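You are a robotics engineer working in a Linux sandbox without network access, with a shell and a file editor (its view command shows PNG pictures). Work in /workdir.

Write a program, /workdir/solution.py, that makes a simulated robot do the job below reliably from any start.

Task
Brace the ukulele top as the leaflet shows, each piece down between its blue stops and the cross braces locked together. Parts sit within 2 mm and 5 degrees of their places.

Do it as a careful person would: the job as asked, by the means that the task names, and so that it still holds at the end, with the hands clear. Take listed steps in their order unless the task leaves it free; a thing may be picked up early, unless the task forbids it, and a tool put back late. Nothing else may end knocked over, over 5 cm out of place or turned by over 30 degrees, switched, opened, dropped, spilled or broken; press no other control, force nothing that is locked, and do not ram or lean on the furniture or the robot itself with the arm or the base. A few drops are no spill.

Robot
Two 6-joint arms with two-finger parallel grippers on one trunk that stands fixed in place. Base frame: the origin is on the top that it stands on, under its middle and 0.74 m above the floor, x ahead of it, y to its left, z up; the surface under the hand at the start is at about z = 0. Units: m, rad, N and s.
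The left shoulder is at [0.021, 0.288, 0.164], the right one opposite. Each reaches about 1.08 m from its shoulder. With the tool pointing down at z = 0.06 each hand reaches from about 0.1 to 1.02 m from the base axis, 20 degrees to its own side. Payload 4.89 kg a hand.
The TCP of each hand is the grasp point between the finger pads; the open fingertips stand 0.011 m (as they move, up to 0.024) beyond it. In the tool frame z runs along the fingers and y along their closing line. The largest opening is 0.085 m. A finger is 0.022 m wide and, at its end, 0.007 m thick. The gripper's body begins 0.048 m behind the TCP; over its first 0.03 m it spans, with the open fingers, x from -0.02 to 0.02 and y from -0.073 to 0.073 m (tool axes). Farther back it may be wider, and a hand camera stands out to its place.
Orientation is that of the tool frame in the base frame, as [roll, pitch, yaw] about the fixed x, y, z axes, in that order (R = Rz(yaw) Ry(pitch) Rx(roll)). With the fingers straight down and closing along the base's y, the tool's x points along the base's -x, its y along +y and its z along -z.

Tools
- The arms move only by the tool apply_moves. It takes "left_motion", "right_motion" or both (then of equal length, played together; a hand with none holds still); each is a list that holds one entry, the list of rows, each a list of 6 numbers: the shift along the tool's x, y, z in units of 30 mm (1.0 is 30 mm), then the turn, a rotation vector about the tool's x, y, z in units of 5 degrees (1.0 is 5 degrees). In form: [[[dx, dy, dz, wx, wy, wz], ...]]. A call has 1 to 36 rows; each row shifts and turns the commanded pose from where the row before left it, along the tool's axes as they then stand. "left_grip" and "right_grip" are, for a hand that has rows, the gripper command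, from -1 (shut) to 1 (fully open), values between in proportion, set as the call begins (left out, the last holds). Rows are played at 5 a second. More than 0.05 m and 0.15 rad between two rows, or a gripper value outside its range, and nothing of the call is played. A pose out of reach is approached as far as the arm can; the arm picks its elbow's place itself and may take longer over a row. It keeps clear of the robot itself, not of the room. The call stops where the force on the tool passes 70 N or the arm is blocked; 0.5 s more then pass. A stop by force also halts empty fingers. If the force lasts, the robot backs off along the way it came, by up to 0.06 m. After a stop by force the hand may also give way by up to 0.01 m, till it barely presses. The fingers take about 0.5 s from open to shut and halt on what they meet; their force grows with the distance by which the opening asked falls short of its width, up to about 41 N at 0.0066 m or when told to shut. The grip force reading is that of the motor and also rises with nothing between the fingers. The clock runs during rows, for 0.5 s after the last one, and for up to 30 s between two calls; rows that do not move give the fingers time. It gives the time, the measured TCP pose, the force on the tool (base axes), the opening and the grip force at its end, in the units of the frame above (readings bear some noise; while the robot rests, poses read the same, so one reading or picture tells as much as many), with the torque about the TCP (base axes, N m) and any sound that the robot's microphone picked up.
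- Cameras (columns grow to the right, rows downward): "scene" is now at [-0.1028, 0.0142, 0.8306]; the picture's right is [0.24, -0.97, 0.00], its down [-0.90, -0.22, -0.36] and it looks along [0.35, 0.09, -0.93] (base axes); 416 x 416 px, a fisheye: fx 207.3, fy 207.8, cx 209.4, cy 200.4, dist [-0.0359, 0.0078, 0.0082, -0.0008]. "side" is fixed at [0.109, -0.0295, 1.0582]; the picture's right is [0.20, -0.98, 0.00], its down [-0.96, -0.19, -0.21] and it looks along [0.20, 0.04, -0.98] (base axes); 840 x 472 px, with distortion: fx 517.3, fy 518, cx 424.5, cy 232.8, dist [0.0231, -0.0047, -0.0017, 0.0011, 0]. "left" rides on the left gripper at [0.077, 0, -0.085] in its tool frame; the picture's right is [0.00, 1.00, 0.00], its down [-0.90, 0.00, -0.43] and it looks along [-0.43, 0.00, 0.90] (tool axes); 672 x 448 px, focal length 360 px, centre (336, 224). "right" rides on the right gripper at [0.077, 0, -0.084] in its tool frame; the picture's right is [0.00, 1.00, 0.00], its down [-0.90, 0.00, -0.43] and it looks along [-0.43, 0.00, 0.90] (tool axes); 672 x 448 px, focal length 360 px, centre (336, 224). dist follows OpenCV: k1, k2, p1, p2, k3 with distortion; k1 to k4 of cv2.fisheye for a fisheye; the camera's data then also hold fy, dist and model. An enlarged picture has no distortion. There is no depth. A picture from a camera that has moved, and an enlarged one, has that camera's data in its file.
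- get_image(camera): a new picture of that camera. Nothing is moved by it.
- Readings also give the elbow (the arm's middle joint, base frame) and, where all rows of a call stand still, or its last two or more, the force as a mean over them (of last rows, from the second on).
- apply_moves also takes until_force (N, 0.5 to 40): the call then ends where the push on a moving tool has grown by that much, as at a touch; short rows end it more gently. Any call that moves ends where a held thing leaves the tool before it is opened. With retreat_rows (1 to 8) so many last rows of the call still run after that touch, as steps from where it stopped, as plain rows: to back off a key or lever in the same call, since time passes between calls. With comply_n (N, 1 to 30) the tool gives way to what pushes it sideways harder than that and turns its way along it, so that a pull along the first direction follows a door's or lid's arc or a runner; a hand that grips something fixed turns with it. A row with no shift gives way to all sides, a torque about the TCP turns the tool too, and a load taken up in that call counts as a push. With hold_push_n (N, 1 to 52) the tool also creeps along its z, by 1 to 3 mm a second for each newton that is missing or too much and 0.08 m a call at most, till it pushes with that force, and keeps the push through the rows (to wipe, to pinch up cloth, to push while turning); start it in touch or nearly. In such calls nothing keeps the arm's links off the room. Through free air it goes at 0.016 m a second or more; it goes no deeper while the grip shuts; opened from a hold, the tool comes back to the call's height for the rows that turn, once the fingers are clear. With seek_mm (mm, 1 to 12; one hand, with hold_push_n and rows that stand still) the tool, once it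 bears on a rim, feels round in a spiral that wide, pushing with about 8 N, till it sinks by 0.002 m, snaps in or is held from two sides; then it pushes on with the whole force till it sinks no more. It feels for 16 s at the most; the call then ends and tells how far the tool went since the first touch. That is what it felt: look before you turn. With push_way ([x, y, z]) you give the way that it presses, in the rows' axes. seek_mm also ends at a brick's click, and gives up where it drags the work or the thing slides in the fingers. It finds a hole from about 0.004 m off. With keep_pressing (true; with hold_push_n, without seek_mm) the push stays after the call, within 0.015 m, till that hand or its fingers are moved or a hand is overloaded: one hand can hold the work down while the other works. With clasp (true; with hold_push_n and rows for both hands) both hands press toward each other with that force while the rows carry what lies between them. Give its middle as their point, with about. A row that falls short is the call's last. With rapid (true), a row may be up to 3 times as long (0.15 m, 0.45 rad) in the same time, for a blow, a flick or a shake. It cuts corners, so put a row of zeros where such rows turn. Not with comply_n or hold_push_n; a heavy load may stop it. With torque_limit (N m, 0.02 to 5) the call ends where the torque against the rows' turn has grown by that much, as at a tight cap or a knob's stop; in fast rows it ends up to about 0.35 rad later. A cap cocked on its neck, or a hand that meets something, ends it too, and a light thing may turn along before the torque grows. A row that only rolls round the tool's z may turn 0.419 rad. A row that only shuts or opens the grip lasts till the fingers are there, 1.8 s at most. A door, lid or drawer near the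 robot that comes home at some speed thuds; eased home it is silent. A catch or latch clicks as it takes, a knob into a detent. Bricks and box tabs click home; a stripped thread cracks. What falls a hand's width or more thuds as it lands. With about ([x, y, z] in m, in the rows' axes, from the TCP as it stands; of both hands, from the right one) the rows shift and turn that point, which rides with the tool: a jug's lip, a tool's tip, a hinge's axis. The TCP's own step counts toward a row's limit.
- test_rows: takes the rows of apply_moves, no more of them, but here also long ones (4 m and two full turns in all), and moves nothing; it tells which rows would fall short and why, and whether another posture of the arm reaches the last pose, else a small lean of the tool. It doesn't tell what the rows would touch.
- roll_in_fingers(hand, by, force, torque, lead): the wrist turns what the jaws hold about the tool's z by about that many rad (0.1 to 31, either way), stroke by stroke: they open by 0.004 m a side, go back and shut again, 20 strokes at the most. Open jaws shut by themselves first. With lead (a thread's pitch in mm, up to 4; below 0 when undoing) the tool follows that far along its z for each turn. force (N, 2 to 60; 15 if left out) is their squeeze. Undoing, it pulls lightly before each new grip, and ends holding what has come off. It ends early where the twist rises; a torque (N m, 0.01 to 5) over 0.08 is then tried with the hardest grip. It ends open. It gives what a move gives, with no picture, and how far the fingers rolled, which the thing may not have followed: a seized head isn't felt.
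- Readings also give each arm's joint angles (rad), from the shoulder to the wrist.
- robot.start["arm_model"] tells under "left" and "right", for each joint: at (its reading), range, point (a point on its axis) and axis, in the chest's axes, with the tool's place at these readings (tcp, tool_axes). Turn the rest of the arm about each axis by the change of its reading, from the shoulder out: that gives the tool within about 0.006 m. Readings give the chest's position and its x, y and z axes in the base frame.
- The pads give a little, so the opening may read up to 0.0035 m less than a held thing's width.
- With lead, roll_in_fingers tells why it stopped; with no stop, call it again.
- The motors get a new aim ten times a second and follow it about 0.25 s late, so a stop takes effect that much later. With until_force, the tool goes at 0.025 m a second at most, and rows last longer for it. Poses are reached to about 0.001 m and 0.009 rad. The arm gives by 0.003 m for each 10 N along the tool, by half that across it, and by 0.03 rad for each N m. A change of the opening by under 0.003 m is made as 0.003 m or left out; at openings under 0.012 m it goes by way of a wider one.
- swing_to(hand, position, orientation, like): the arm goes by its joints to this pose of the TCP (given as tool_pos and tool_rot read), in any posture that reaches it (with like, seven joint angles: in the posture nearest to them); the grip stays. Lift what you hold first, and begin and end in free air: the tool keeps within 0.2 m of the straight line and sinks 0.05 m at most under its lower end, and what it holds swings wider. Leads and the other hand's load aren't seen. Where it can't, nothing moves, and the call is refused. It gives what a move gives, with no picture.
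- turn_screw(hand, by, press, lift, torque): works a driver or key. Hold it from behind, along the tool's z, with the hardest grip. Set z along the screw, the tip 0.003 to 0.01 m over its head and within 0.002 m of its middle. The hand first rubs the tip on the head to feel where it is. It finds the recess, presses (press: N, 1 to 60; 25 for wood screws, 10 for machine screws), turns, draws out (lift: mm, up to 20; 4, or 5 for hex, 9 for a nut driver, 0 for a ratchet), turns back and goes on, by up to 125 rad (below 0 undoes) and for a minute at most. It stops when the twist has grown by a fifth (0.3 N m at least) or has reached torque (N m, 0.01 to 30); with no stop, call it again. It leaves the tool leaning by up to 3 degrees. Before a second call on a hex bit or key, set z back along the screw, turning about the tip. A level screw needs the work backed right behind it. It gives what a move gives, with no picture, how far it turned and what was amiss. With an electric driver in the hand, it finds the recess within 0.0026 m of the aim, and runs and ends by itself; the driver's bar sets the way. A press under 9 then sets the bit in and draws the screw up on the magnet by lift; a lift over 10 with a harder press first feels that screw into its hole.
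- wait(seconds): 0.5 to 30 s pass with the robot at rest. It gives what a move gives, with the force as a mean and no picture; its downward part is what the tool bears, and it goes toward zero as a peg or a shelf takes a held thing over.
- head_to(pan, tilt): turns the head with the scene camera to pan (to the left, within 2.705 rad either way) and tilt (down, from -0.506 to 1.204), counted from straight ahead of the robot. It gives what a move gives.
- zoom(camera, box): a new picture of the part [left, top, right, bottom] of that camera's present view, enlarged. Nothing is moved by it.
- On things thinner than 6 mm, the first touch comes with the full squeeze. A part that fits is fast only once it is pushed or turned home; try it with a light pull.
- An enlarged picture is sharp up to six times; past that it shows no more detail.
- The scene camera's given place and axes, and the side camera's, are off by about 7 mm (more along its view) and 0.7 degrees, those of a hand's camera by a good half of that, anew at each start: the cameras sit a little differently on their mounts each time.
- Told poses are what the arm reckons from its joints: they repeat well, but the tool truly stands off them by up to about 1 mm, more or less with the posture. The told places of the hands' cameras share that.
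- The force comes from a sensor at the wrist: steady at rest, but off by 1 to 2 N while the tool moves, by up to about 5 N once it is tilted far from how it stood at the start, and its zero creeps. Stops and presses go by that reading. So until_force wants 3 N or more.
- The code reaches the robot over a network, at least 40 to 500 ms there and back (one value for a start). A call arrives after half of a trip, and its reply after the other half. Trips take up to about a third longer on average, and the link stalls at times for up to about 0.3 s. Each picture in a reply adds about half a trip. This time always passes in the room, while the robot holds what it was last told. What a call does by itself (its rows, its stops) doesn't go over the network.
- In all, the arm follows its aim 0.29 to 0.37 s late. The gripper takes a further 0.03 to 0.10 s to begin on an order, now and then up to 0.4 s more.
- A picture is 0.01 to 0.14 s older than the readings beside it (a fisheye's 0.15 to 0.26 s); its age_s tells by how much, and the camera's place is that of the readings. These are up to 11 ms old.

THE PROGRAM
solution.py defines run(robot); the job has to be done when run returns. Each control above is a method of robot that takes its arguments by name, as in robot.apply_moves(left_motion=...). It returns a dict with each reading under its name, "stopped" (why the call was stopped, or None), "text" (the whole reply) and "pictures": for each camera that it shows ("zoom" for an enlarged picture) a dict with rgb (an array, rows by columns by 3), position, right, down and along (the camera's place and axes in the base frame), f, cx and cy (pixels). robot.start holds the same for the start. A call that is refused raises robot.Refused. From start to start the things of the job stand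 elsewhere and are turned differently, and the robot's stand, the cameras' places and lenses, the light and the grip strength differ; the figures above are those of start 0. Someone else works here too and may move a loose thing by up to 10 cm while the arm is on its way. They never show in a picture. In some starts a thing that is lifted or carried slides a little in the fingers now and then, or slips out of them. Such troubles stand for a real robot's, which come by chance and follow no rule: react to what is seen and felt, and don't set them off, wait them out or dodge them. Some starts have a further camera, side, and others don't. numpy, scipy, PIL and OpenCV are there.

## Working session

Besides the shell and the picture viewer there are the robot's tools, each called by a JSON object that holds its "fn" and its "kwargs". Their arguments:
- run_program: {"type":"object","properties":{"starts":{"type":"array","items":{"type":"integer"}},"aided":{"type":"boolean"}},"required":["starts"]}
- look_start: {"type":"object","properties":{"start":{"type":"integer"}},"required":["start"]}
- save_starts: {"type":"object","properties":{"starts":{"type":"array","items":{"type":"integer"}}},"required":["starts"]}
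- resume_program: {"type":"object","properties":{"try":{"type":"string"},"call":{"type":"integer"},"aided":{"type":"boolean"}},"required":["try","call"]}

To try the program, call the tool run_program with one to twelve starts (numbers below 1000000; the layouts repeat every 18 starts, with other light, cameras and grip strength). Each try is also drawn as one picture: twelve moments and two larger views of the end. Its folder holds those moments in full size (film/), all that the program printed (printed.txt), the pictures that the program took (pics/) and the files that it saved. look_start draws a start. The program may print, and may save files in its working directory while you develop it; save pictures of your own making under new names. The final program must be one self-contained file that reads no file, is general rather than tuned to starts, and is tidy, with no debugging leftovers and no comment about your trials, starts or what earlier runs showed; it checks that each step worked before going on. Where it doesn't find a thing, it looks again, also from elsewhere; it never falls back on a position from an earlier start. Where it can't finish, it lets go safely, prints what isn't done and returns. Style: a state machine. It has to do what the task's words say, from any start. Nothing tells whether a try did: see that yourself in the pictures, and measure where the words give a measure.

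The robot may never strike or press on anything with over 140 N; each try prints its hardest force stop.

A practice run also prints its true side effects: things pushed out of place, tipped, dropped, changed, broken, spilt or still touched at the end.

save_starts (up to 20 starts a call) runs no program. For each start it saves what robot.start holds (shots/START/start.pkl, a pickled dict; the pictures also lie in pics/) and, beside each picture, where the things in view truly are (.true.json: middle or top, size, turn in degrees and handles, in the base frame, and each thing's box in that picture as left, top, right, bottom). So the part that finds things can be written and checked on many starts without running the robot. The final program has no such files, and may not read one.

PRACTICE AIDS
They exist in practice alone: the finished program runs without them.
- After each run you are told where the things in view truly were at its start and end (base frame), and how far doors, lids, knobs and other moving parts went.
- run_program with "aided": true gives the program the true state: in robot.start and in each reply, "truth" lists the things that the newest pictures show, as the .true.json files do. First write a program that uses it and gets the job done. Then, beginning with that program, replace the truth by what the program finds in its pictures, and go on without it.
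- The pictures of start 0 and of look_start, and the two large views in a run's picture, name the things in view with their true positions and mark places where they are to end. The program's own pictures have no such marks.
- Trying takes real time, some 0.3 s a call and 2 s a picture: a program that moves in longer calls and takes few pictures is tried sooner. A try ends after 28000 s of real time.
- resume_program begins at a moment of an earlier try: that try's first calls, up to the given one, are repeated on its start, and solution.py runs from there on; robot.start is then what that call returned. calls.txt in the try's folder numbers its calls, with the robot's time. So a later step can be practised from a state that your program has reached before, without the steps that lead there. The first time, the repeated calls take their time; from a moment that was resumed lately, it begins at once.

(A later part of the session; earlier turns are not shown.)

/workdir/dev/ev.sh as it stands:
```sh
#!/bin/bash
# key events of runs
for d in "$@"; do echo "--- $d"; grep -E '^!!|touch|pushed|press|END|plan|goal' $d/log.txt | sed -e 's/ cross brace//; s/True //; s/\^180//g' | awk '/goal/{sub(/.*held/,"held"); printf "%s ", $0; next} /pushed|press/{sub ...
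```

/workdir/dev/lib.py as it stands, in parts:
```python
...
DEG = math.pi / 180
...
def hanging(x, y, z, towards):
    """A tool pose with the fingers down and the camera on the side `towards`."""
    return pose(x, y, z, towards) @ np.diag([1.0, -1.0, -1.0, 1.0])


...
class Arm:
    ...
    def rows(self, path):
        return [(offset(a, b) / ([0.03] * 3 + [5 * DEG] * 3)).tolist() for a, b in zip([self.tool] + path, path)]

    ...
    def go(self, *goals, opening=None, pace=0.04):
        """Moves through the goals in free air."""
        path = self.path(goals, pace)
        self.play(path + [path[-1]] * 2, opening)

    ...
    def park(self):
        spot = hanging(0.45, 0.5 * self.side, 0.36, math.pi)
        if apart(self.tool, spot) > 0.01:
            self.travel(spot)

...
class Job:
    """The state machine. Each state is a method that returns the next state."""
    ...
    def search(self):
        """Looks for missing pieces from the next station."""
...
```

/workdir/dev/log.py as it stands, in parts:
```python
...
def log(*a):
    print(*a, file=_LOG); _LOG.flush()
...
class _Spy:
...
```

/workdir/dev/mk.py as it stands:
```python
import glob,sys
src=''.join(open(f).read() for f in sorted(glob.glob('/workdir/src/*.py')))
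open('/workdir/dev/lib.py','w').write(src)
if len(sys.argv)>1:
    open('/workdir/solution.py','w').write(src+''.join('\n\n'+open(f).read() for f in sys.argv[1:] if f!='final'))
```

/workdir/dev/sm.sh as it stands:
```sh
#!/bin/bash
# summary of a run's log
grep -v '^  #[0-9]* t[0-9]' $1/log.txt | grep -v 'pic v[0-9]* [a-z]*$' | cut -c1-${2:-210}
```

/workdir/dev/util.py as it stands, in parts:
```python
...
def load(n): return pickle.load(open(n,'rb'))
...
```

{"fn": "run_program", "kwargs": {"starts": [8,9,10,11,12,13,14,15,16,17], "aided": true}}

```text
start 8: the program ran to its end; ended at 645 s after 268 calls; force stops 0; side effects: none; picture: runs/020_start8/film.png
truly, at the start (base frame, m): lower cross brace middle [0.336, -0.205, 0.008], turned 10.0 degrees; upper cross brace middle [0.381, -0.306, 0.008], turned -18.0 degrees; straight brace middle [0.535, -0.133, 0.008], turned -87.0 degrees; bridge plate middle [0.371, 0.251, 0.012], turned -80.0 degrees; ukulele neck block middle [0.212, 0.248, 0.026], turned 115.0 degrees; ukulele end block middle [0.507, 0.272, 0.029], turned -71.0 degrees; leaflet middle [0.677, 0.091, 0.133], turned -85.0 degrees; bridge plate rest middle [0.371, 0.251, 0.005], turned -80.0 degrees; wing nut middle [0.418, -0.39, 0.009], turned -54.0 degrees; wing nut middle [0.368, -0.39, 0.009], turned -66.0 degrees; drilled fretboard middle [0.528, -0.62, 0.015], turned -90.0 degrees; fretboard rest middle [0.503, -0.62, 0.006], turned -90.0 degrees; truss rod middle [0.465, -0.62, 0.017], turned -90.0 degrees
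truly, at the end (base frame, m): lower cross brace middle [0.384, 0.0, 0.029], turned -45.0 degrees; upper cross brace middle [0.351, -0.001, 0.029], turned -135.0 degrees; straight brace middle [0.367, 0.118, 0.028], turned 0.0 degrees; bridge plate middle [0.368, -0.058, 0.023], turned 0.0 degrees; ukulele neck block middle [0.368, 0.16, 0.047], turned 0.0 degrees; ukulele end block middle [0.368, -0.126, 0.05], turned 0.0 degrees; leaflet middle [0.446, 0.72, 0.133], turned -90.0 degrees; truss rod middle [0.465, -0.62, 0.017], turned -90.0 degrees; wing nut middle [0.418, -0.39, 0.009], turned -54.0 degrees; drilled fretboard middle [0.528, -0.62, 0.015], turned -90.0 degrees; wing nut middle [0.368, -0.39, 0.009], turned -66.0 degrees; fretboard rest middle [0.503, -0.62, 0.006], turned -90.0 degrees; scrap tray middle [0.253, 0.47, 0.015], turned -90.0 degrees; strap thumb nut middle [0.146, 0.602, 0.069], turned -90.0 degrees; bridge plate rest middle [0.371, 0.251, 0.005], turned -80.0 degrees
The top is braced.

start 9: the program ran to its end; ended at 489 s after 223 calls; force stops 0; side effects: none; picture: runs/020_start9/film.png
truly, at the start (base frame, m): lower cross brace middle [0.425, -0.138, 0.008], turned 7.0 degrees; upper cross brace middle [0.376, -0.214, 0.008], turned -17.0 degrees; straight brace middle [0.628, -0.187, 0.008], turned 28.0 degrees; bridge plate middle [0.391, 0.297, 0.012], turned -75.0 degrees; ukulele neck block middle [0.29, 0.307, 0.026], turned 161.0 degrees; ukulele end block middle [0.461, 0.344, 0.029], turned -87.0 degrees; leaflet middle [0.698, 0.108, 0.133], turned -91.0 degrees; bridge plate rest middle [0.391, 0.297, 0.005], turned -75.0 degrees; wing nut middle [0.418, -0.34, 0.009], turned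 -54.0 degrees; wing nut middle [0.368, -0.34, 0.009], turned -66.0 degrees; drilled fretboard middle [0.528, -0.57, 0.015], turned -90.0 degrees; fretboard rest middle [0.503, -0.57, 0.006], turned -90.0 degrees; truss rod middle [0.465, -0.57, 0.017], turned -90.0 degrees; wing nut middle [0.318, -0.34, 0.009], turned -78.0 degrees
truly, at the end (base frame, m): lower cross brace middle [0.384, 0.05, 0.029], turned -45.0 degrees; upper cross brace middle [0.351, 0.05, 0.029], turned -135.0 degrees; straight brace middle [0.368, 0.168, 0.028], turned 0.0 degrees; bridge plate middle [0.368, -0.008, 0.023], turned 0.0 degrees; ukulele neck block middle [0.368, 0.21, 0.047], turned -180.0 degrees; ukulele end block middle [0.368, -0.076, 0.05], turned 180.0 degrees; truss rod middle [0.465, -0.57, 0.017], turned -90.0 degrees; drilled fretboard middle [0.528, -0.57, 0.015], turned -90.0 degrees; fretboard rest middle [0.503, -0.57, 0.006], turned -90.0 degrees; wing nut middle [0.418, -0.34, 0.009], turned -54.0 degrees; leaflet middle [0.446, 0.77, 0.133], turned -90.0 degrees; wing nut middle [0.368, -0.34, 0.009], turned -66.0 degrees; scrap tray middle [0.253, 0.52, 0.015], turned -90.0 degrees; wing nut middle [0.318, -0.34, 0.009], turned -78.0 degrees; bridge plate rest middle [0.391, 0.297, 0.005], turned -75.0 degrees; wing nut middle [0.268, -0.34, 0.009], turned -90.0 degrees
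The top is braced.

start 10: the program ran to its end; ended at 687 s after 313 calls; force stops 0; side effects: none; picture: runs/020_start10/film.png
truly, at the start (base frame, m): lower cross brace middle [0.32, -0.108, 0.008], turned -2.0 degrees; upper cross brace middle [0.327, -0.193, 0.008], turned -29.0 degrees; straight brace middle [0.532, -0.156, 0.008], turned 14.0 degrees; bridge plate middle [0.27, 0.36, 0.012], turned -92.0 degrees; ukulele neck block middle [0.334, 0.472, 0.026], turned -15.0 degrees; ukulele end block middle [0.364, 0.362, 0.029], turned -89.0 degrees; leaflet middle [0.622, 0.178, 0.133], turned -93.0 degrees; bridge plate rest middle [0.27, 0.36, 0.005], turned -92.0 degrees; scrap tray middle [0.203, 0.57, 0.015], turned -90.0 degrees; wing nut middle [0.368, -0.29, 0.009], turned -54.0 degrees
truly, at the end (base frame, m): lower cross brace middle [0.334, 0.1, 0.029], turned -45.0 degrees; upper cross brace middle [0.301, 0.1, 0.029], turned -135.0 degrees; straight brace middle [0.318, 0.218, 0.028], turned 0.0 degrees; bridge plate middle [0.318, 0.042, 0.023], turned 180.0 degrees; ukulele neck block middle [0.318, 0.26, 0.047], turned 0.0 degrees; ukulele end block middle [0.318, -0.026, 0.05], turned 180.0 degrees; truss rod middle [0.415, -0.52, 0.017], turned -90.0 degrees; drilled fretboard middle [0.478, -0.52, 0.015], turned -90.0 degrees; fretboard rest middle [0.453, -0.52, 0.006], turned -90.0 degrees; leaflet middle [0.642, -0.68, 0.133], turned -90.0 degrees; wing nut middle [0.368, -0.29, 0.009], turned -54.0 degrees; bridge plate rest middle [0.27, 0.36, 0.005], turned -92.0 degrees; leaflet middle [0.397, 0.82, 0.133], turned -90.0 degrees; wing nut middle [0.318, -0.29, 0.009], turned -66.0 degrees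; scrap tray middle [0.203, 0.57, 0.015], turned -90.0 degrees; wing nut middle [0.268, -0.29, 0.009], turned -78.0 degrees
bridge plate, pick: it is not where it was seen
upper cross brace, seat: stopped in row 12 (right hand): the held thing left the tool; the commanded pose is now the measured one
neck block, seat: stopped in row 11 (left hand): the held thing left the tool; the commanded pose is now the measured one
The top is braced.

start 11: the program ran to its end; ended at 723 s after 355 calls; force stops 0; side effects: none; picture: runs/020_start11/film.png
truly, at the start (base frame, m): lower cross brace middle [0.404, -0.127, 0.008], turned -3.0 degrees; upper cross brace middle [0.357, -0.214, 0.008], turned 11.0 degrees; straight brace middle [0.526, -0.211, 0.008], turned 136.0 degrees; bridge plate middle [0.33, 0.309, 0.012], turned -61.0 degrees; ukulele neck block middle [0.519, 0.31, 0.026], turned -82.0 degrees; ukulele end block middle [0.451, 0.319, 0.029], turned -84.0 degrees; leaflet middle [0.692, 0.07, 0.133], turned -90.0 degrees; bridge plate rest middle [0.33, 0.309, 0.005], turned -61.0 degrees; wing nut middle [0.418, -0.34, 0.009], turned -54.0 degrees; wing nut middle [0.368, -0.34, 0.009], turned -66.0 degrees; wing nut middle [0.318, -0.34, 0.009], turned -78.0 degrees
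truly, at the end (base frame, m): lower cross brace middle [0.384, 0.05, 0.029], turned -45.0 degrees; upper cross brace middle [0.351, 0.05, 0.029], turned -135.0 degrees; straight brace middle [0.368, 0.168, 0.028], turned -180.0 degrees; bridge plate middle [0.368, -0.008, 0.023], turned 0.0 degrees; ukulele neck block middle [0.368, 0.21, 0.047], turned 0.0 degrees; ukulele end block middle [0.368, -0.076, 0.05], turned 0.0 degrees; truss rod middle [0.465, -0.57, 0.017], turned -90.0 degrees; drilled fretboard middle [0.528, -0.57, 0.015], turned -90.0 degrees; fretboard rest middle [0.503, -0.57, 0.006], turned -90.0 degrees; wing nut middle [0.418, -0.34, 0.009], turned -54.0 degrees; leaflet middle [0.447, 0.77, 0.133], turned -90.0 degrees; wing nut middle [0.368, -0.34, 0.009], turned -66.0 degrees; scrap tray middle [0.253, 0.52, 0.015], turned -90.0 degrees; wing nut middle [0.318, -0.34, 0.009], turned -78.0 degrees; bridge plate rest middle [0.33, 0.309, 0.005], turned -61.0 degrees; wing nut middle [0.268, -0.34, 0.009], turned -90.0 degrees
upper cross brace, seat: it does not go down between its stops
The top is braced.

start 12: the program ran to its end; ended at 724 s after 320 calls; force stops 0; side effects: none; picture: runs/020_start12/film.png
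truly, at the start (base frame, m): lower cross brace middle [0.347, -0.143, 0.008], turned -180.0 degrees; upper cross brace middle [0.273, -0.198, 0.008], turned 1.0 degrees; straight brace middle [0.587, -0.241, 0.008], turned 56.0 degrees; bridge plate middle [0.343, 0.333, 0.012], turned -79.0 degrees; ukulele neck block middle [0.35, 0.425, 0.026], turned -47.0 degrees; ukulele end block middle [0.469, 0.291, 0.029], turned -70.0 degrees; leaflet middle [0.663, 0.115, 0.133], turned -87.0 degrees; wing nut middle [0.418, -0.34, 0.009], turned -54.0 degrees; bridge plate rest middle [0.343, 0.333, 0.005], turned -79.0 degrees; wing nut middle [0.368, -0.34, 0.009], turned -66.0 degrees; wing nut middle [0.318, -0.34, 0.009], turned -78.0 degrees
truly, at the end (base frame, m): lower cross brace middle [0.384, 0.05, 0.029], turned -45.0 degrees; upper cross brace middle [0.351, 0.05, 0.029], turned -135.0 degrees; straight brace middle [0.368, 0.168, 0.028], turned 0.0 degrees; bridge plate middle [0.368, -0.008, 0.023], turned -180.0 degrees; ukulele neck block middle [0.368, 0.21, 0.047], turned 180.0 degrees; ukulele end block middle [0.368, -0.076, 0.05], turned 0.0 degrees; truss rod middle [0.465, -0.57, 0.017], turned -90.0 degrees; drilled fretboard middle [0.528, -0.57, 0.015], turned -90.0 degrees; fretboard rest middle [0.503, -0.57, 0.006], turned -90.0 degrees; leaflet middle [0.447, 0.77, 0.133], turned -90.0 degrees; wing nut middle [0.418, -0.34, 0.009], turned -54.0 degrees; wing nut middle [0.368, -0.34, 0.009], turned -66.0 degrees; scrap tray middle [0.253, 0.52, 0.015], turned -90.0 degrees; bridge plate rest middle [0.343, 0.333, 0.005], turned -79.0 degrees; wing nut middle [0.318, -0.34, 0.009], turned -78.0 degrees; wing nut middle [0.268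, -0.34, 0.009], turned -90.0 degrees
bridge plate, seat: stopped in row 23 (left hand): the held thing left the tool; the commanded pose is now the measured one
upper cross brace, seat: stopped in row 9 (right hand): the held thing left the tool; the commanded pose is now the measured one
neck block, pick: the fingers did not shut on it
The top is braced.

start 13: the program ran to its end; ended at 650 s after 253 calls; force stops 0; side effects: none; picture: runs/020_start13/film.png
truly, at the start (base frame, m): lower cross brace middle [0.36, -0.138, 0.008], turned -5.0 degrees; upper cross brace middle [0.326, -0.223, 0.008], turned 15.0 degrees; straight brace middle [0.529, -0.246, 0.008], turned 145.0 degrees; bridge plate middle [0.333, 0.333, 0.012], turned -122.0 degrees; ukulele neck block middle [0.497, 0.319, 0.026], turned 141.0 degrees; ukulele end block middle [0.438, 0.329, 0.029], turned -96.0 degrees; leaflet middle [0.661, 0.1, 0.133], turned -94.0 degrees; wing nut middle [0.418, -0.34, 0.009], turned -54.0 degrees; wing nut middle [0.368, -0.34, 0.009], turned -66.0 degrees; bridge plate rest middle [0.333, 0.333, 0.005], turned -122.0 degrees; wing nut middle [0.318, -0.34, 0.009], turned -78.0 degrees; wing nut middle [0.268, -0.34, 0.009], turned -90.0 degrees
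truly, at the end (base frame, m): lower cross brace middle [0.384, 0.05, 0.029], turned -45.0 degrees; upper cross brace middle [0.352, 0.05, 0.029], turned -135.0 degrees; straight brace middle [0.368, 0.168, 0.028], turned -180.0 degrees; bridge plate middle [0.368, -0.008, 0.023], turned 180.0 degrees; ukulele neck block middle [0.368, 0.21, 0.047], turned 180.0 degrees; ukulele end block middle [0.368, -0.076, 0.05], turned 180.0 degrees; truss rod middle [0.465, -0.57, 0.017], turned -90.0 degrees; drilled fretboard middle [0.528, -0.57, 0.015], turned -90.0 degrees; fretboard rest middle [0.503, -0.57, 0.006], turned -90.0 degrees; leaflet middle [0.447, 0.77, 0.133], turned -90.0 degrees; wing nut middle [0.418, -0.34, 0.009], turned -54.0 degrees; wing nut middle [0.368, -0.34, 0.009], turned -66.0 degrees; scrap tray middle [0.253, 0.52, 0.015], turned -90.0 degrees; bridge plate rest middle [0.333, 0.333, 0.005], turned -122.0 degrees; wing nut middle [0.318, -0.34, 0.009], turned -78.0 degrees; wing nut middle [0.268, -0.34, 0.009], turned -90.0 degrees
bridge plate, survey: the stops are not plain to see
The top is braced.

start 14: the program ran to its end; ended at 482 s after 229 calls; force stops 0; side effects: none; picture: runs/020_start14/film.png
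truly, at the start (base frame, m): lower cross brace middle [0.339, -0.13, 0.008], turned -4.0 degrees; upper cross brace middle [0.265, -0.208, 0.008], turned 0.0 degrees; straight brace middle [0.559, -0.208, 0.008], turned -91.0 degrees; bridge plate middle [0.39, 0.325, 0.012], turned -87.0 degrees; ukulele neck block middle [0.289, 0.296, 0.026], turned -135.0 degrees; ukulele end block middle [0.48, 0.304, 0.029], turned -59.0 degrees; leaflet middle [0.679, 0.161, 0.133], turned -85.0 degrees; bridge plate rest middle [0.39, 0.325, 0.005], turned -87.0 degrees; drilled fretboard middle [0.528, -0.57, 0.015], turned -90.0 degrees; fretboard rest middle [0.503, -0.57, 0.006], turned -90.0 degrees; truss rod middle [0.465, -0.57, 0.017], turned -90.0 degrees
truly, at the end (base frame, m): lower cross brace middle [0.385, 0.05, 0.029], turned -45.0 degrees; upper cross brace middle [0.352, 0.05, 0.029], turned -135.0 degrees; straight brace middle [0.368, 0.168, 0.028], turned 180.0 degrees; bridge plate middle [0.368, -0.008, 0.023], turned -180.0 degrees; ukulele neck block middle [0.368, 0.21, 0.047], turned -180.0 degrees; ukulele end block middle [0.368, -0.076, 0.05], turned 0.0 degrees; truss rod middle [0.465, -0.57, 0.017], turned -90.0 degrees; drilled fretboard middle [0.528, -0.57, 0.015], turned -90.0 degrees; fretboard rest middle [0.503, -0.57, 0.006], turned -90.0 degrees; wing nut middle [0.418, -0.34, 0.009], turned -54.0 degrees; leaflet middle [0.447, 0.77, 0.133], turned -90.0 degrees; wing nut middle [0.368, -0.34, 0.009], turned -66.0 degrees; bridge plate rest middle [0.39, 0.325, 0.005], turned -87.0 degrees; scrap tray middle [0.253, 0.52, 0.015], turned -90.0 degrees; leaflet middle [0.692, -0.73, 0.133], turned -90.0 degrees
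The top is braced.

start 15: the program ran to its end; ended at 532 s after 192 calls; force stops 0; side effects: none; picture: runs/020_start15/film.png
truly, at the start (base frame, m): lower cross brace middle [0.147, -0.142, 0.008], turned 4.0 degrees; upper cross brace middle [0.281, -0.188, 0.008], turned 6.0 degrees; straight brace middle [0.455, -0.223, 0.008], turned -65.0 degrees; bridge plate middle [0.214, 0.324, 0.012], turned -111.0 degrees; ukulele neck block middle [0.499, 0.348, 0.026], turned 171.0 degrees; ukulele end block middle [0.411, 0.323, 0.029], turned -115.0 degrees; leaflet middle [0.633, 0.01, 0.133], turned -86.0 degrees; wing nut middle [0.368, -0.34, 0.009], turned -54.0 degrees; drilled fretboard middle [0.478, -0.57, 0.015], turned -90.0 degrees; bridge plate rest middle [0.214, 0.324, 0.005], turned -111.0 degrees; wing nut middle [0.318, -0.34, 0.009], turned -66.0 degrees; fretboard rest middle [0.453, -0.57, 0.006], turned -90.0 degrees
truly, at the end (base frame, m): lower cross brace middle [0.147, -0.142, 0.008], turned 4.0 degrees; upper cross brace middle [0.281, -0.188, 0.008], turned 6.0 degrees; straight brace middle [0.455, -0.223, 0.008], turned -65.0 degrees; bridge plate middle [0.214, 0.324, 0.012], turned -111.0 degrees; ukulele neck block middle [0.499, 0.348, 0.026], turned 171.0 degrees; ukulele end block middle [0.411, 0.323, 0.029], turned -115.0 degrees; truss rod middle [0.415, -0.57, 0.017], turned -90.0 degrees; drilled fretboard middle [0.478, -0.57, 0.015], turned -90.0 degrees; fretboard rest middle [0.453, -0.57, 0.006], turned -90.0 degrees; leaflet middle [0.397, 0.77, 0.133], turned -90.0 degrees; wing nut middle [0.368, -0.34, 0.009], turned -54.0 degrees; leaflet middle [0.642, -0.73, 0.133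], turned -90.0 degrees; wing nut middle [0.318, -0.34, 0.009], turned -66.0 degrees; wing nut middle [0.268, -0.34, 0.009], turned -78.0 degrees; scrap tray middle [0.203, 0.52, 0.015], turned -90.0 degrees; wing nut middle [0.218, -0.34, 0.009], turned -90.0 degrees
bridge plate, decide: there is no room to take hold of it
bridge plate, decide: there is no room to take hold of it
bridge plate, decide: there is no room to take hold of it
bridge plate, decide: there is no room to take hold of it
bridge plate, decide: there is no room to take hold of it
bridge plate, decide: there is no room to take hold of it
bridge plate, decide: there is no room to take hold of it
bridge plate, decide: there is no room to take hold of it
bridge plate, decide: there is no room to take hold of it
bridge plate, decide: there is no room to take hold of it
bridge plate, decide: there is no room to take hold of it
bridge plate, decide: there is no room to take hold of it
bridge plate, decide: there is no room to take hold of it
bridge plate, decide: there is no room to take hold of it
bridge plate, decide: there is no room to take hold of it
Not in place: bridge plate, lower cross brace, upper cross brace, straight brace, end block, neck block

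start 16: the program ran to its end; ended at 1015 s after 396 calls; force stops 0; side effects: none; picture: runs/020_start16/film.png
truly, at the start (base frame, m): lower cross brace middle [0.283, -0.15, 0.008], turned 3.0 degrees; upper cross brace middle [0.264, -0.211, 0.008], turned 15.0 degrees; straight brace middle [0.489, -0.245, 0.008], turned 85.0 degrees; bridge plate middle [0.375, 0.332, 0.012], turned -68.0 degrees; ukulele neck block middle [0.295, 0.295, 0.026], turned 119.0 degrees; ukulele end block middle [0.497, 0.33, 0.029], turned -107.0 degrees; leaflet middle [0.666, 0.023, 0.133], turned -93.0 degrees; wing nut middle [0.418, -0.34, 0.009], turned -54.0 degrees; wing nut middle [0.368, -0.34, 0.009], turned -66.0 degrees; wing nut middle [0.318, -0.34, 0.009], turned -78.0 degrees; bridge plate rest middle [0.375, 0.332, 0.005], turned -68.0 degrees; wing nut middle [0.268, -0.34, 0.009], turned -90.0 degrees
truly, at the end (base frame, m): lower cross brace middle [0.384, 0.05, 0.029], turned -45.0 degrees; upper cross brace middle [0.226, -0.208, 0.008], turned 15.0 degrees; straight brace middle [0.489, -0.245, 0.008], turned 85.0 degrees; bridge plate middle [0.368, -0.008, 0.023], turned -180.0 degrees; ukulele neck block middle [0.295, 0.295, 0.026], turned 119.0 degrees; ukulele end block middle [0.497, 0.33, 0.029], turned -107.0 degrees; truss rod middle [0.465, -0.57, 0.017], turned -90.0 degrees; drilled fretboard middle [0.528, -0.57, 0.015], turned -90.0 degrees; fretboard rest middle [0.503, -0.57, 0.006], turned -90.0 degrees; leaflet middle [0.447, 0.77, 0.133], turned -90.0 degrees; wing nut middle [0.418, -0.34, 0.009], turned -54.0 degrees; wing nut middle [0.368, -0.34, 0.009], turned -66.0 degrees; bridge plate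 rest middle [0.375, 0.332, 0.005], turned -68.0 degrees; scrap tray middle [0.253, 0.52, 0.015], turned -90.0 degrees; wing nut middle [0.318, -0.34, 0.009], turned -78.0 degrees; wing nut middle [0.268, -0.34, 0.009], turned -90.0 degrees
Not in place: upper cross brace, straight brace, end block, neck block

start 17: the program ran to its end; ended at 578 s after 255 calls; force stops 0; side effects: none; picture: runs/020_start17/film.png
truly, at the start (base frame, m): lower cross brace middle [0.379, -0.131, 0.008], turned -1.0 degrees; upper cross brace middle [0.321, -0.242, 0.008], turned -141.0 degrees; straight brace middle [0.508, -0.232, 0.008], turned 60.0 degrees; bridge plate middle [0.305, 0.341, 0.012], turned -108.0 degrees; ukulele neck block middle [0.2, 0.273, 0.026], turned -113.0 degrees; ukulele end block middle [0.417, 0.365, 0.029], turned -75.0 degrees; leaflet middle [0.663, 0.13, 0.133], turned -99.0 degrees; wing nut middle [0.418, -0.34, 0.009], turned -54.0 degrees; bridge plate rest middle [0.305, 0.341, 0.005], turned -108.0 degrees; wing nut middle [0.368, -0.34, 0.009], turned -66.0 degrees; wing nut middle [0.318, -0.34, 0.009], turned -78.0 degrees
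truly, at the end (base frame, m): lower cross brace middle [0.384, 0.05, 0.029], turned -45.0 degrees; upper cross brace middle [0.351, 0.05, 0.029], turned -135.0 degrees; straight brace middle [0.368, 0.168, 0.028], turned 0.0 degrees; bridge plate middle [0.368, -0.008, 0.023], turned 180.0 degrees; ukulele neck block middle [0.368, 0.21, 0.047], turned -180.0 degrees; ukulele end block middle [0.368, -0.076, 0.05], turned -180.0 degrees; truss rod middle [0.465, -0.57, 0.017], turned -90.0 degrees; drilled fretboard middle [0.528, -0.57, 0.015], turned -90.0 degrees; fretboard rest middle [0.503, -0.57, 0.006], turned -90.0 degrees; leaflet middle [0.447, 0.77, 0.133], turned -90.0 degrees; wing nut middle [0.418, -0.34, 0.009], turned -54.0 degrees; wing nut middle [0.368, -0.34, 0.009], turned -66.0 degrees; scrap tray middle [0.253, 0.52, 0.015], turned -90.0 degrees; wing nut middle [0.318, -0.34, 0.009], turned -78.0 degrees; bridge plate rest middle [0.305, 0.341, 0.005], turned -108.0 degrees; wing nut middle [0.268, -0.34, 0.009], turned -90.0 degrees
The top is braced.
```

```bash
cd /workdir && dev/ev.sh runs/020_start{8,9,10,11,12,13,14,17} | grep -E '^---|^!!|upper|END' | grep -v '^   plan' | cut -c1-190
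```

```text
--- runs/020_start8
held [1.6 0.6 0.8 0.2 -0.9 -0.1]  upper [-0.3 -0.1 -0.8] yaw -0.2
END [True, True, True, True, True, True] t645 calls268 cpu35
--- runs/020_start9
held [0.2 -0.9 -0.9 -0.2 -0.2 0.6]  upper [0.0 0.1 0.2] yaw 0.1
END [True, True, True, True, True, True] t489 calls223 cpu28
--- runs/020_start10
!! SETBACK bridge plate pick it is not where it was seen
!! SETBACK upper seat stopped in row 12 (right hand): the held thing left the tool; the commanded pose is now th
held [-1.0 -0.4 2.0 0.1 -0.5 0.5]  upper [0.0 0.1 3.1] yaw -0.1
!! SETBACK neck block seat stopped in row 11 (left hand): the held thing left the tool; the commanded pose is now the
END [True, True, True, True, True, True] t687 calls313 cpu63
--- runs/020_start11
held [0.4 0.3 -0.1 -0.1 -0.6 -0.0]  upper [0.2 0.6 8.2] yaw 0.2
   held [0.5 0.1 -0.5 -0.2 -1.0 -0.1]  upper [0.0 -0.0 5.6] yaw -0.3
   held [0.4 0.3 -0.7 -0.2 -1.2 -0.1]  upper [0.1 -0.8 17.2] yaw 0.2
   held [1.0 0.3 -1.0 -0.3 -1.2 -0.1]  upper [-0.7 0.7 17.4] yaw 0.2
   held [0.7 0.1 -1.0 -0.4 -1.4 -0.1]  upper [0.7 -0.1 9.6] yaw -0.3
   held [0.8 0.1 -0.9 -0.4 -1.3 -0.2]  upper [1.5 0.6 9.4] yaw 0.1
   held [0.3 0.3 -0.7 -0.4 -1.5 -0.2]  upper [-1.2 0.5 17.3] yaw 0.1
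   held [0.8 0.1 -1.0 -0.5 -1.5 -0.1]  upper [1.0 -0.4 18.1] yaw 0.1
!! SETBACK upper seat it does not go down between its stops
held [0.4 0.1 -0.3 0.2 -0.4 0.2]  upper [-0.8 -0.3 7.6] yaw 0.2
   held [-0.0 -0.1 -0.6 0.3 -0.7 0.3]  upper [0.1 -0.3 8.0] yaw 0.1
   held [0.4 0.3 -0.8 0.5 -0.9 0.3]  upper [-0.0 -0.5 8.4] yaw -0.4
   held [0.2 0.4 -1.0 0.6 -1.0 0.3]  upper [-0.2 0.0 1.0] yaw 0.0
END [True, True, True, True, True, True] t723 calls355 cpu36
--- runs/020_start12
!! SETBACK bridge plate seat stopped in row 23 (left hand): the held thing left the tool; the commanded pose is now the
!! SETBACK upper seat stopped in row 9 (right hand): the held thing left the tool; the commanded pose is now the
held [0.7 0.3 1.8 0.1 1.8 0.3]  upper [-0.6 -0.1 11.4] yaw -0.0
   held [-0.0 0.2 2.9 0.1 2.8 0.3]  upper [0.4 -0.1 9.4] yaw 0.4
   held [-0.3 0.3 3.6 0.3 3.1 0.4]  upper [-0.6 0.1 8.1] yaw -0.2
   held [-0.1 0.3 4.5 0.4 2.8 0.3]  upper [-0.4 -0.2 -0.4] yaw -0.1
!! SETBACK neck block pick the fingers did not shut on it
END [True, True, True, True, True, True] t724 calls320 cpu40
--- runs/020_start13
!! SETBACK bridge plate survey the stops are not plain to see
held [0.5 0.4 0.7 -0.1 -0.2 0.2]  upper [0.2 0.3 8.0] yaw -0.3
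   held [0.6 0.4 0.2 -0.2 -0.4 0.1]  upper [0.0 -0.3 4.7] yaw 0.2
END [True, True, True, True, True, True] t650 calls253 cpu33
--- runs/020_start14
held [-0.0 0.3 -0.4 -0.0 -0.4 0.5]  upper [-0.4 0.4 3.9] yaw 0.2
END [True, True, True, True, True, True] t482 calls229 cpu28
--- runs/020_start17
held [0.4 0.4 -0.5 0.2 -0.5 0.3]  upper [0.8 -0.2 -0.2] yaw 0.1
END [True, True, True, True, True, True] t578 calls255 cpu29
```

```bash
cd /workdir && dev/sm.sh runs/020_start15 170 | head -40; dev/sm.sh runs/020_start16 170 | sed -n '/check lower/,$p' | head -70
```

```text
== survey bridge plate t0 call0 cpu0
  #5 pic v001 right | lower ([0.147, -0.142, 0.008], 4.0, 0) | upper ([0.281, -0.188, 0.008], 6.0, 0) | strai ([0.455, -0.223, 0.008], -65.0, 0) | bridg ([0.214, 0.324, 0
  #11 pic v003 right | bridgR ([0.214, 0.324, 0.005], -111.0, 0)
    fit stop [5.3 -0.4 -0.0 0.0 0.0 -0.2] 1.00
    fit stop [0.1 0.0 -0.0 0.0 0.0 -0.0] 1.00
   sight lower cross brace [146.3 -140.7 -0.0 4.0]^0
   sight upper cross brace [281.8 -187.2 -0.0 5.5]^0
   sight straight brace [455.7 -223.5 -0.0 114.7]^0
    fit stop [6.5 -0.2 0.0 0.0 0.0 -0.0] 1.00
    fit stop [0.0 -0.2 0.0 0.0 0.1 0.1] 1.00
   sight bridge plate [213.5 323.9 9.0 69.4]^0
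   sight end block [410.1 324.1 -0.0 66.0]^0
   sight neck block [498.1 349.8 -0.0 170.8]^0
== choose bridge plate t70 call29 cpu15
== study bridge plate t70 call29 cpu15
   measure bridge plate ([211.9 323.4 8.9 69.6]^0 0.89)
== decide bridge plate t96 call37 cpu15
!! SETBACK bridge plate decide there is no room to take hold of it
== recover bridge plate t96 call37 cpu16
== choose bridge plate t96 call37 cpu16
== search bridge plate t96 call37 cpu16
== choose bridge plate t96 call37 cpu16
== search bridge plate t96 call37 cpu16
== choose bridge plate t96 call37 cpu16
== search bridge plate t96 call37 cpu16
   sight bridge plate [210.1 326.7 0.0 69.5]^0
== choose bridge plate t102 call40 cpu17
== study bridge plate t102 call40 cpu17
   measure bridge plate ([212.1 322.8 8.9 69.6]^0 0.95)
== decide bridge plate t126 call48 cpu17
!! SETBACK bridge plate decide there is no room to take hold of it
== recover bridge plate t126 call48 cpu18
== choose bridge plate t126 call48 cpu18
== search bridge plate t126 call48 cpu18
== choose bridge plate t126 call48 cpu18
== search bridge plate t126 call48 cpu18
== choose bridge plate t126 call48 cpu18
== search bridge plate t126 call48 cpu18
   sight bridge plate [213.5 323.8 9.0 69.5]^0
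== choose bridge plate t132 call51 cpu19
== check lower cross brace t193 call84 cpu18
   press True -0.25
   press True -0.22
  #92 pic v023 right | lower ([0.384, 0.05, 0.029], -45.0, 0)
    fit stop [0.7 -0.2 0.2 0.0 0.0 0.0] 1.00
    fit spruce [-0.6 0.0 0.0 0.0 0.0 -0.0] 1.00
== choose lower cross brace t211 call92 cpu18
== study upper cross brace t211 call92 cpu18
   measure upper cross brace ([263.2 -212.3 -0.1 15.2]^0 0.99)
   notch upper cross brace [263.2 -212.3 -0.1 15.2]^0 1.00
   notch upper cross brace [263.2 -212.3 -0.1 15.2]^0 1.00
== decide upper cross brace t230 call99 cpu19
   plan (1.86 right [-18.0 0.0 27.0 180.0]^180 8.00 right [-18.0 0.0 27.0 180.0]^180 None None)
== pick upper cross brace t230 call99 cpu22
    fit spruce [1.4 0.7 0.0 -0.0 -0.0 -0.0] 1.00
    fit spruce [0.3 -0.0 0.3 0.0 -0.1 0.1] 1.00
== set_aside upper cross brace t251 call107 cpu22
== choose upper cross brace t262 call112 cpu23
== study upper cross brace t262 call112 cpu23
  #115 pic v028 right | upper ([0.226, -0.208, 0.008], 15.0, 0)
   measure upper cross brace ([226.0 -209.6 -0.1 15.1]^0 0.99)
   notch upper cross brace [226.0 -209.6 -0.1 15.1]^0 1.00
   notch upper cross brace [226.0 -209.6 -0.1 15.1]^0 1.00
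   notch upper cross brace [226.0 -209.6 -0.1 -164.9]^0 0.26
== decide upper cross brace t283 call119 cpu23
   plan (3.59 right [-39.1 0.0 29.0 180.0]^166 8.00 right [-39.1 0.0 29.0 180.0]^166 None None)
== pick upper cross brace t283 call119 cpu26
    fit spruce [0.5 1.2 0.0 -0.0 -0.0 -0.0] 1.00
  #127 pic v031 right | upper ([0.226, -0.208, 0.008], 15.0, 1)
    fit spruce [-0.1 -0.4 0.2 -0.0 -0.0 0.1] 1.00
== set_aside upper cross brace t304 call127 cpu26
== choose upper cross brace t316 call132 cpu26
== study upper cross brace t316 call132 cpu26
  #135 pic v032 right | upper ([0.246, -0.203, 0.008], 15.0, 0)
   measure upper cross brace ([245.2 -203.3 -0.1 15.4]^0 0.99)
   notch upper cross brace [245.2 -203.3 -0.1 15.4]^0 1.00
   notch upper cross brace [245.2 -203.3 -0.1 15.4]^0 1.00
   notch upper cross brace [245.2 -203.3 -0.1 -164.6]^0 0.29
== decide upper cross brace t337 call139 cpu27
   plan (1.86 right [-18.0 0.0 27.0 180.0]^180 8.00 right [-18.0 0.0 27.0 180.0]^180 None None)
== pick upper cross brace t337 call139 cpu31
    fit spruce [1.2 0.2 0.0 0.0 -0.0 -0.0] 1.00
  #147 pic v035 right | upper ([0.246, -0.202, 0.008], 15.0, 0)
    fit spruce [-0.1 -0.1 0.3 0.0 -0.1 0.1] 1.00
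== set_aside upper cross brace t359 call147 cpu31
== choose upper cross brace t371 call152 cpu31
== study upper cross brace t371 call152 cpu31
  #156 pic v036 right | upper ([0.225, -0.208, 0.008], 15.0, 0)
   measure upper cross brace ([224.1 -208.9 -0.1 15.6]^0 0.99)
   notch upper cross brace [224.1 -208.9 -0.1 15.6]^0 1.00
   notch upper cross brace [224.1 -208.9 -0.1 15.6]^0 1.00
== decide upper cross brace t393 call160 cpu32
   plan (3.59 right [-39.1 0.0 29.0 180.0]^166 8.00 right [-39.1 0.0 29.0 180.0]^166 None None)
== pick upper cross brace t393 call160 cpu34
    fit spruce [1.6 0.8 0.0 0.0 -0.0 -0.0] 1.00
  #168 pic v039 right | upper ([0.225, -0.207, 0.008], 16.0, 1)
    fit spruce [0.2 -0.2 0.2 -0.0 -0.0 -0.1] 1.00
== set_aside upper cross brace t414 call168 cpu34
== choose upper cross brace t425 call173 cpu35
== study upper cross brace t425 call173 cpu35
  #176 pic v040 right | upper ([0.246, -0.203, 0.008], 16.0, 0)
   measure upper cross brace ([245.6 -203.8 -0.0 15.7]^0 0.99)
   notch upper cross brace [245.6 -203.8 -0.0 15.7]^0 1.00
   notch upper cross brace [245.6 -203.8 -0.0 15.7]^0 1.00
   notch upper cross brace [245.6 -203.8 -0.0 -164.3]^0 0.41
== decide upper cross brace t446 call180 cpu35
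   plan (1.86 right [-18.0 0.0 27.0 180.0]^180 8.00 right [-18.0 0.0 27.0 180.0]^180 None None)
== pick upper cross brace t446 call180 cpu40
    fit spruce [0.7 1.1 0.0 0.0 -0.0 -0.1] 1.00
    fit spruce [0.5 0.0 0.2 0.0 -0.0 -0.4] 1.00
```

```bash
cd /workdir && cat > dev/x8.py <<'E'
def run(robot):
    robot = _Spy(robot); job = Job(robot); robot.arms = {a.name: a for a in job.arms}; robot.last = robot.start
    r, l = job.arms
    log(l.pivots, l.limits, l.zero)
    r.park(); l.go(hanging(0.45, 0.3, 0.33, math.pi))
    out = []
    def probe(arm, centre, tag):
        for z in (0.03, 0.12, 0.22, 0.33):
            for d in range(-100, 21, 20):
                u = np.array([math.cos(d*DEG), math.sin(d*DEG)])
                for h in range(0, 360, 60):
                    first = hanging(*(centre + 0.42*u), z, (d+h)*DEG)
                    pre = arm.path([first], 0.04); pre = pre[::-math.ceil(len(pre)/8)][::-1]
                    rad = np.arange(0.41, 0.13, -0.01)[:28]
                    path = pre + [hanging(*(centre + q*u), z, (d+h)*DEG) for q in rad]
                    try: t = robot.test_rows(**{arm.name+'_motion': [arm.rows(path)]})['text']
                    except robot.Refused as e: t = 'REF ' + str(e)
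                    out.append((tag, z, d, h, len(pre), t))
    probe(l, l.pivots[0,:2], 'own')
    _pk.dump(out, open('reach.pkl', 'wb'))
E
python3 dev/mk.py dev/log.py dev/x8.py
```

```text
(no output)
```

{"fn": "run_program", "kwargs": {"starts": [15]}}

```text
start 15: the program ran to its end; ended at 39 s after 171 calls; force stops 0; side effects: none; picture: runs/021_start15/film.png
truly, at the start (base frame, m): lower cross brace middle [0.147, -0.142, 0.008], turned 4.0 degrees; upper cross brace middle [0.281, -0.188, 0.008], turned 6.0 degrees; straight brace middle [0.455, -0.223, 0.008], turned -65.0 degrees; bridge plate middle [0.214, 0.324, 0.012], turned -111.0 degrees; ukulele neck block middle [0.499, 0.348, 0.026], turned 171.0 degrees; ukulele end block middle [0.411, 0.323, 0.029], turned -115.0 degrees; leaflet middle [0.633, 0.01, 0.133], turned -86.0 degrees; wing nut middle [0.368, -0.34, 0.009], turned -54.0 degrees; drilled fretboard middle [0.478, -0.57, 0.015], turned -90.0 degrees; bridge plate rest middle [0.214, 0.324, 0.005], turned -111.0 degrees; wing nut middle [0.318, -0.34, 0.009], turned -66.0 degrees; fretboard rest middle [0.453, -0.57, 0.006], turned -90.0 degrees
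truly, at the end (base frame, m): lower cross brace middle [0.147, -0.142, 0.008], turned 4.0 degrees; upper cross brace middle [0.281, -0.188, 0.008], turned 6.0 degrees; straight brace middle [0.455, -0.223, 0.008], turned -65.0 degrees; bridge plate middle [0.214, 0.324, 0.012], turned -111.0 degrees; ukulele neck block middle [0.499, 0.348, 0.026], turned 171.0 degrees; ukulele end block middle [0.411, 0.323, 0.029], turned -115.0 degrees; drilled fretboard middle [0.478, -0.57, 0.015], turned -90.0 degrees; truss rod middle [0.415, -0.57, 0.017], turned -90.0 degrees; fretboard rest middle [0.453, -0.57, 0.006], turned -90.0 degrees; wing nut middle [0.368, -0.34, 0.009], turned -54.0 degrees; bridge plate rest middle [0.214, 0.324, 0.005], turned -111.0 degrees; leaflet middle [0.642, -0.73, 0.133], turned -90.0 degrees; wing nut middle [0.318, -0.34, 0.009], turned -66.0 degrees; leaflet middle [0.633, 0.01, 0.133], turned -86.0 degrees; wing nut middle [0.268, -0.34, 0.009], turned -78.0 degrees
```

```bash
cd /workdir && head -16 runs/021_start15/log.txt; python3 - <<'E'
import pickle,re,collections
o=pickle.load(open('runs/021_start15/reach.pkl','rb'))
print(o[0][-1]); print(o[20][-1]); print(o[-3][-1])
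E
```

```text
[[ 0.06  0.42  0.16]
 [ 0.06  0.28  0.16]
 [-0.    0.41  0.58]
 [ 0.39  0.41  0.56]
 [ 0.39  0.28  0.56]
 [ 0.49  0.28  0.46]] [[-2.97  2.97]
 [-1.66  1.95]
 [ 0.03  2.86]
 [-1.15  4.76]
 [-2.97  2.97]
 [-3.05  3.05]] [ 0.01 -0.15  1.78  1.63  1.57  0.02]
  #2 t4 r [449.8 -499.7 360.2 -180.0] e[0.2 0.3 -0.2 0.0 -0.1 -0.0] F[0.2 -0.5 0.3] M[0.7 0.4 0.0] w85.3 g0 
  #3 t6 l [450.2 300.5 330.3 180.0] e[-0.2 0.5 -0.3 -0.1 0.1 0.0] F[-0.2 -0.6 0.5] M[0.9 -0.6 0.0] w85.3 g0 
left hand would fall short: row 6, 7, 8, 9, 10, 11, 12, 13, 14, 15, 16, 17, 18, 19, 20, 21, 22, 23, 24, 25, 26, 27, 28, 29, 30, 31, 32, 33, 34 (row 6: the arm would meet the robot's body; short by 0.066 m and 0.14 rad; no clear posture reaches the last pose from here; it does with the tool turned by [0.157, -0.209, 0.0] rad about the base axes)
left hand would fall short: row 26, 27, 28, 29, 30, 31, 32, 33, 34, 35, 36 (row 26: the arm would meet the robot's body; short by 0.009 m and 0.0 rad; no clear posture reaches the last pose from here)
left hand would fall short: row 30, 31, 32, 33 (row 30: the arm would meet the robot's body; short by 0.008 m and 0.0 rad; another posture of the arm reaches the last pose)
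```

```bash
cd /workdir && python3 - <<'E'
import pickle,re,collections
o=pickle.load(open('runs/021_start15/reach.pkl','rb'))
T=collections.defaultdict(list); why=collections.Counter()
for tag,z,d,h,n,t in o:
    m=re.search(r'row (\d+): ([^;]*)',t)
    if not m: s='  ok'
    else:
        k=int(m.group(1))-n-1; why[m.group(2)]+=1
        s=('%3d'%(41-k) if k>=0 else '  X')+m.group(2).replace('the arm would meet the ','')[0]
    T[z,d].append(s)
for k,v in T.items(): print(k,' '.join(v))
print(why)
E
```

```text
(0.03, -100)   Xr   Xr   Xr   Xr   Xr   Xr
(0.03, -80)  24r  24r  24r  24r  24r  24r
(0.03, -60)  24r  24r  24r  24r  24r  24r
(0.03, -40)  24r  24r  24r  24r  24r  24r
(0.03, -20)  24r  24r  24r  24r  24r  24r
(0.03, 0)  24r  24r  24r  24r  24r  24r
(0.03, 20)  24r  24r  24r  24r  24r  24r
(0.12, -100)   Xr   Xr   Xr   Xr   Xr   Xr
(0.12, -80)  18r  18r  20r  18r  20r  20r
(0.12, -60)  18r  18r  20r  18r  20r  20r
(0.12, -40)  18r  18r  21r  18r  20r  20r
(0.12, -20)  18r  18r  21r  18r  20r  21r
(0.12, 0)  19r  18r  21r  19r  20r  21r
(0.12, 20)  19r  19r  21r  19r  20r  21r
(0.22, -100)   Xr   Xr   Xr   Xr   Xr   Xr
(0.22, -80)  17r  15j  18r  17r  15r  18r
(0.22, -60)  17r  15j  18r  17r  15r  18r
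(0.22, -40)  17r  15j  18r  17r  15r  18r
(0.22, -20)  17r  15j  18r  17r  15r  18r
(0.22, 0)  17r  15j  18r  17r  15r  18r
(0.22, 20)  19r  19r  19r  19r  19r  19r
(0.33, -100)   Xr  41r   Xr   Xr  41r   Xr
(0.33, -80)   ok  15j   ok   ok   ok   ok
(0.33, -60)   ok  15j   ok   ok   ok   ok
(0.33, -40)   ok  15j   ok   ok   ok   ok
(0.33, -20)   ok  15j   ok   ok   ok   ok
(0.33, 0)  15r  15j  15r  15r  15r  15r
(0.33, 20)  17r  17r  17r  17r  17r  17r
Counter({"the arm would meet the robot's body": 138, 'joint 6 at its end (1 is at the shoulder)': 10})
```

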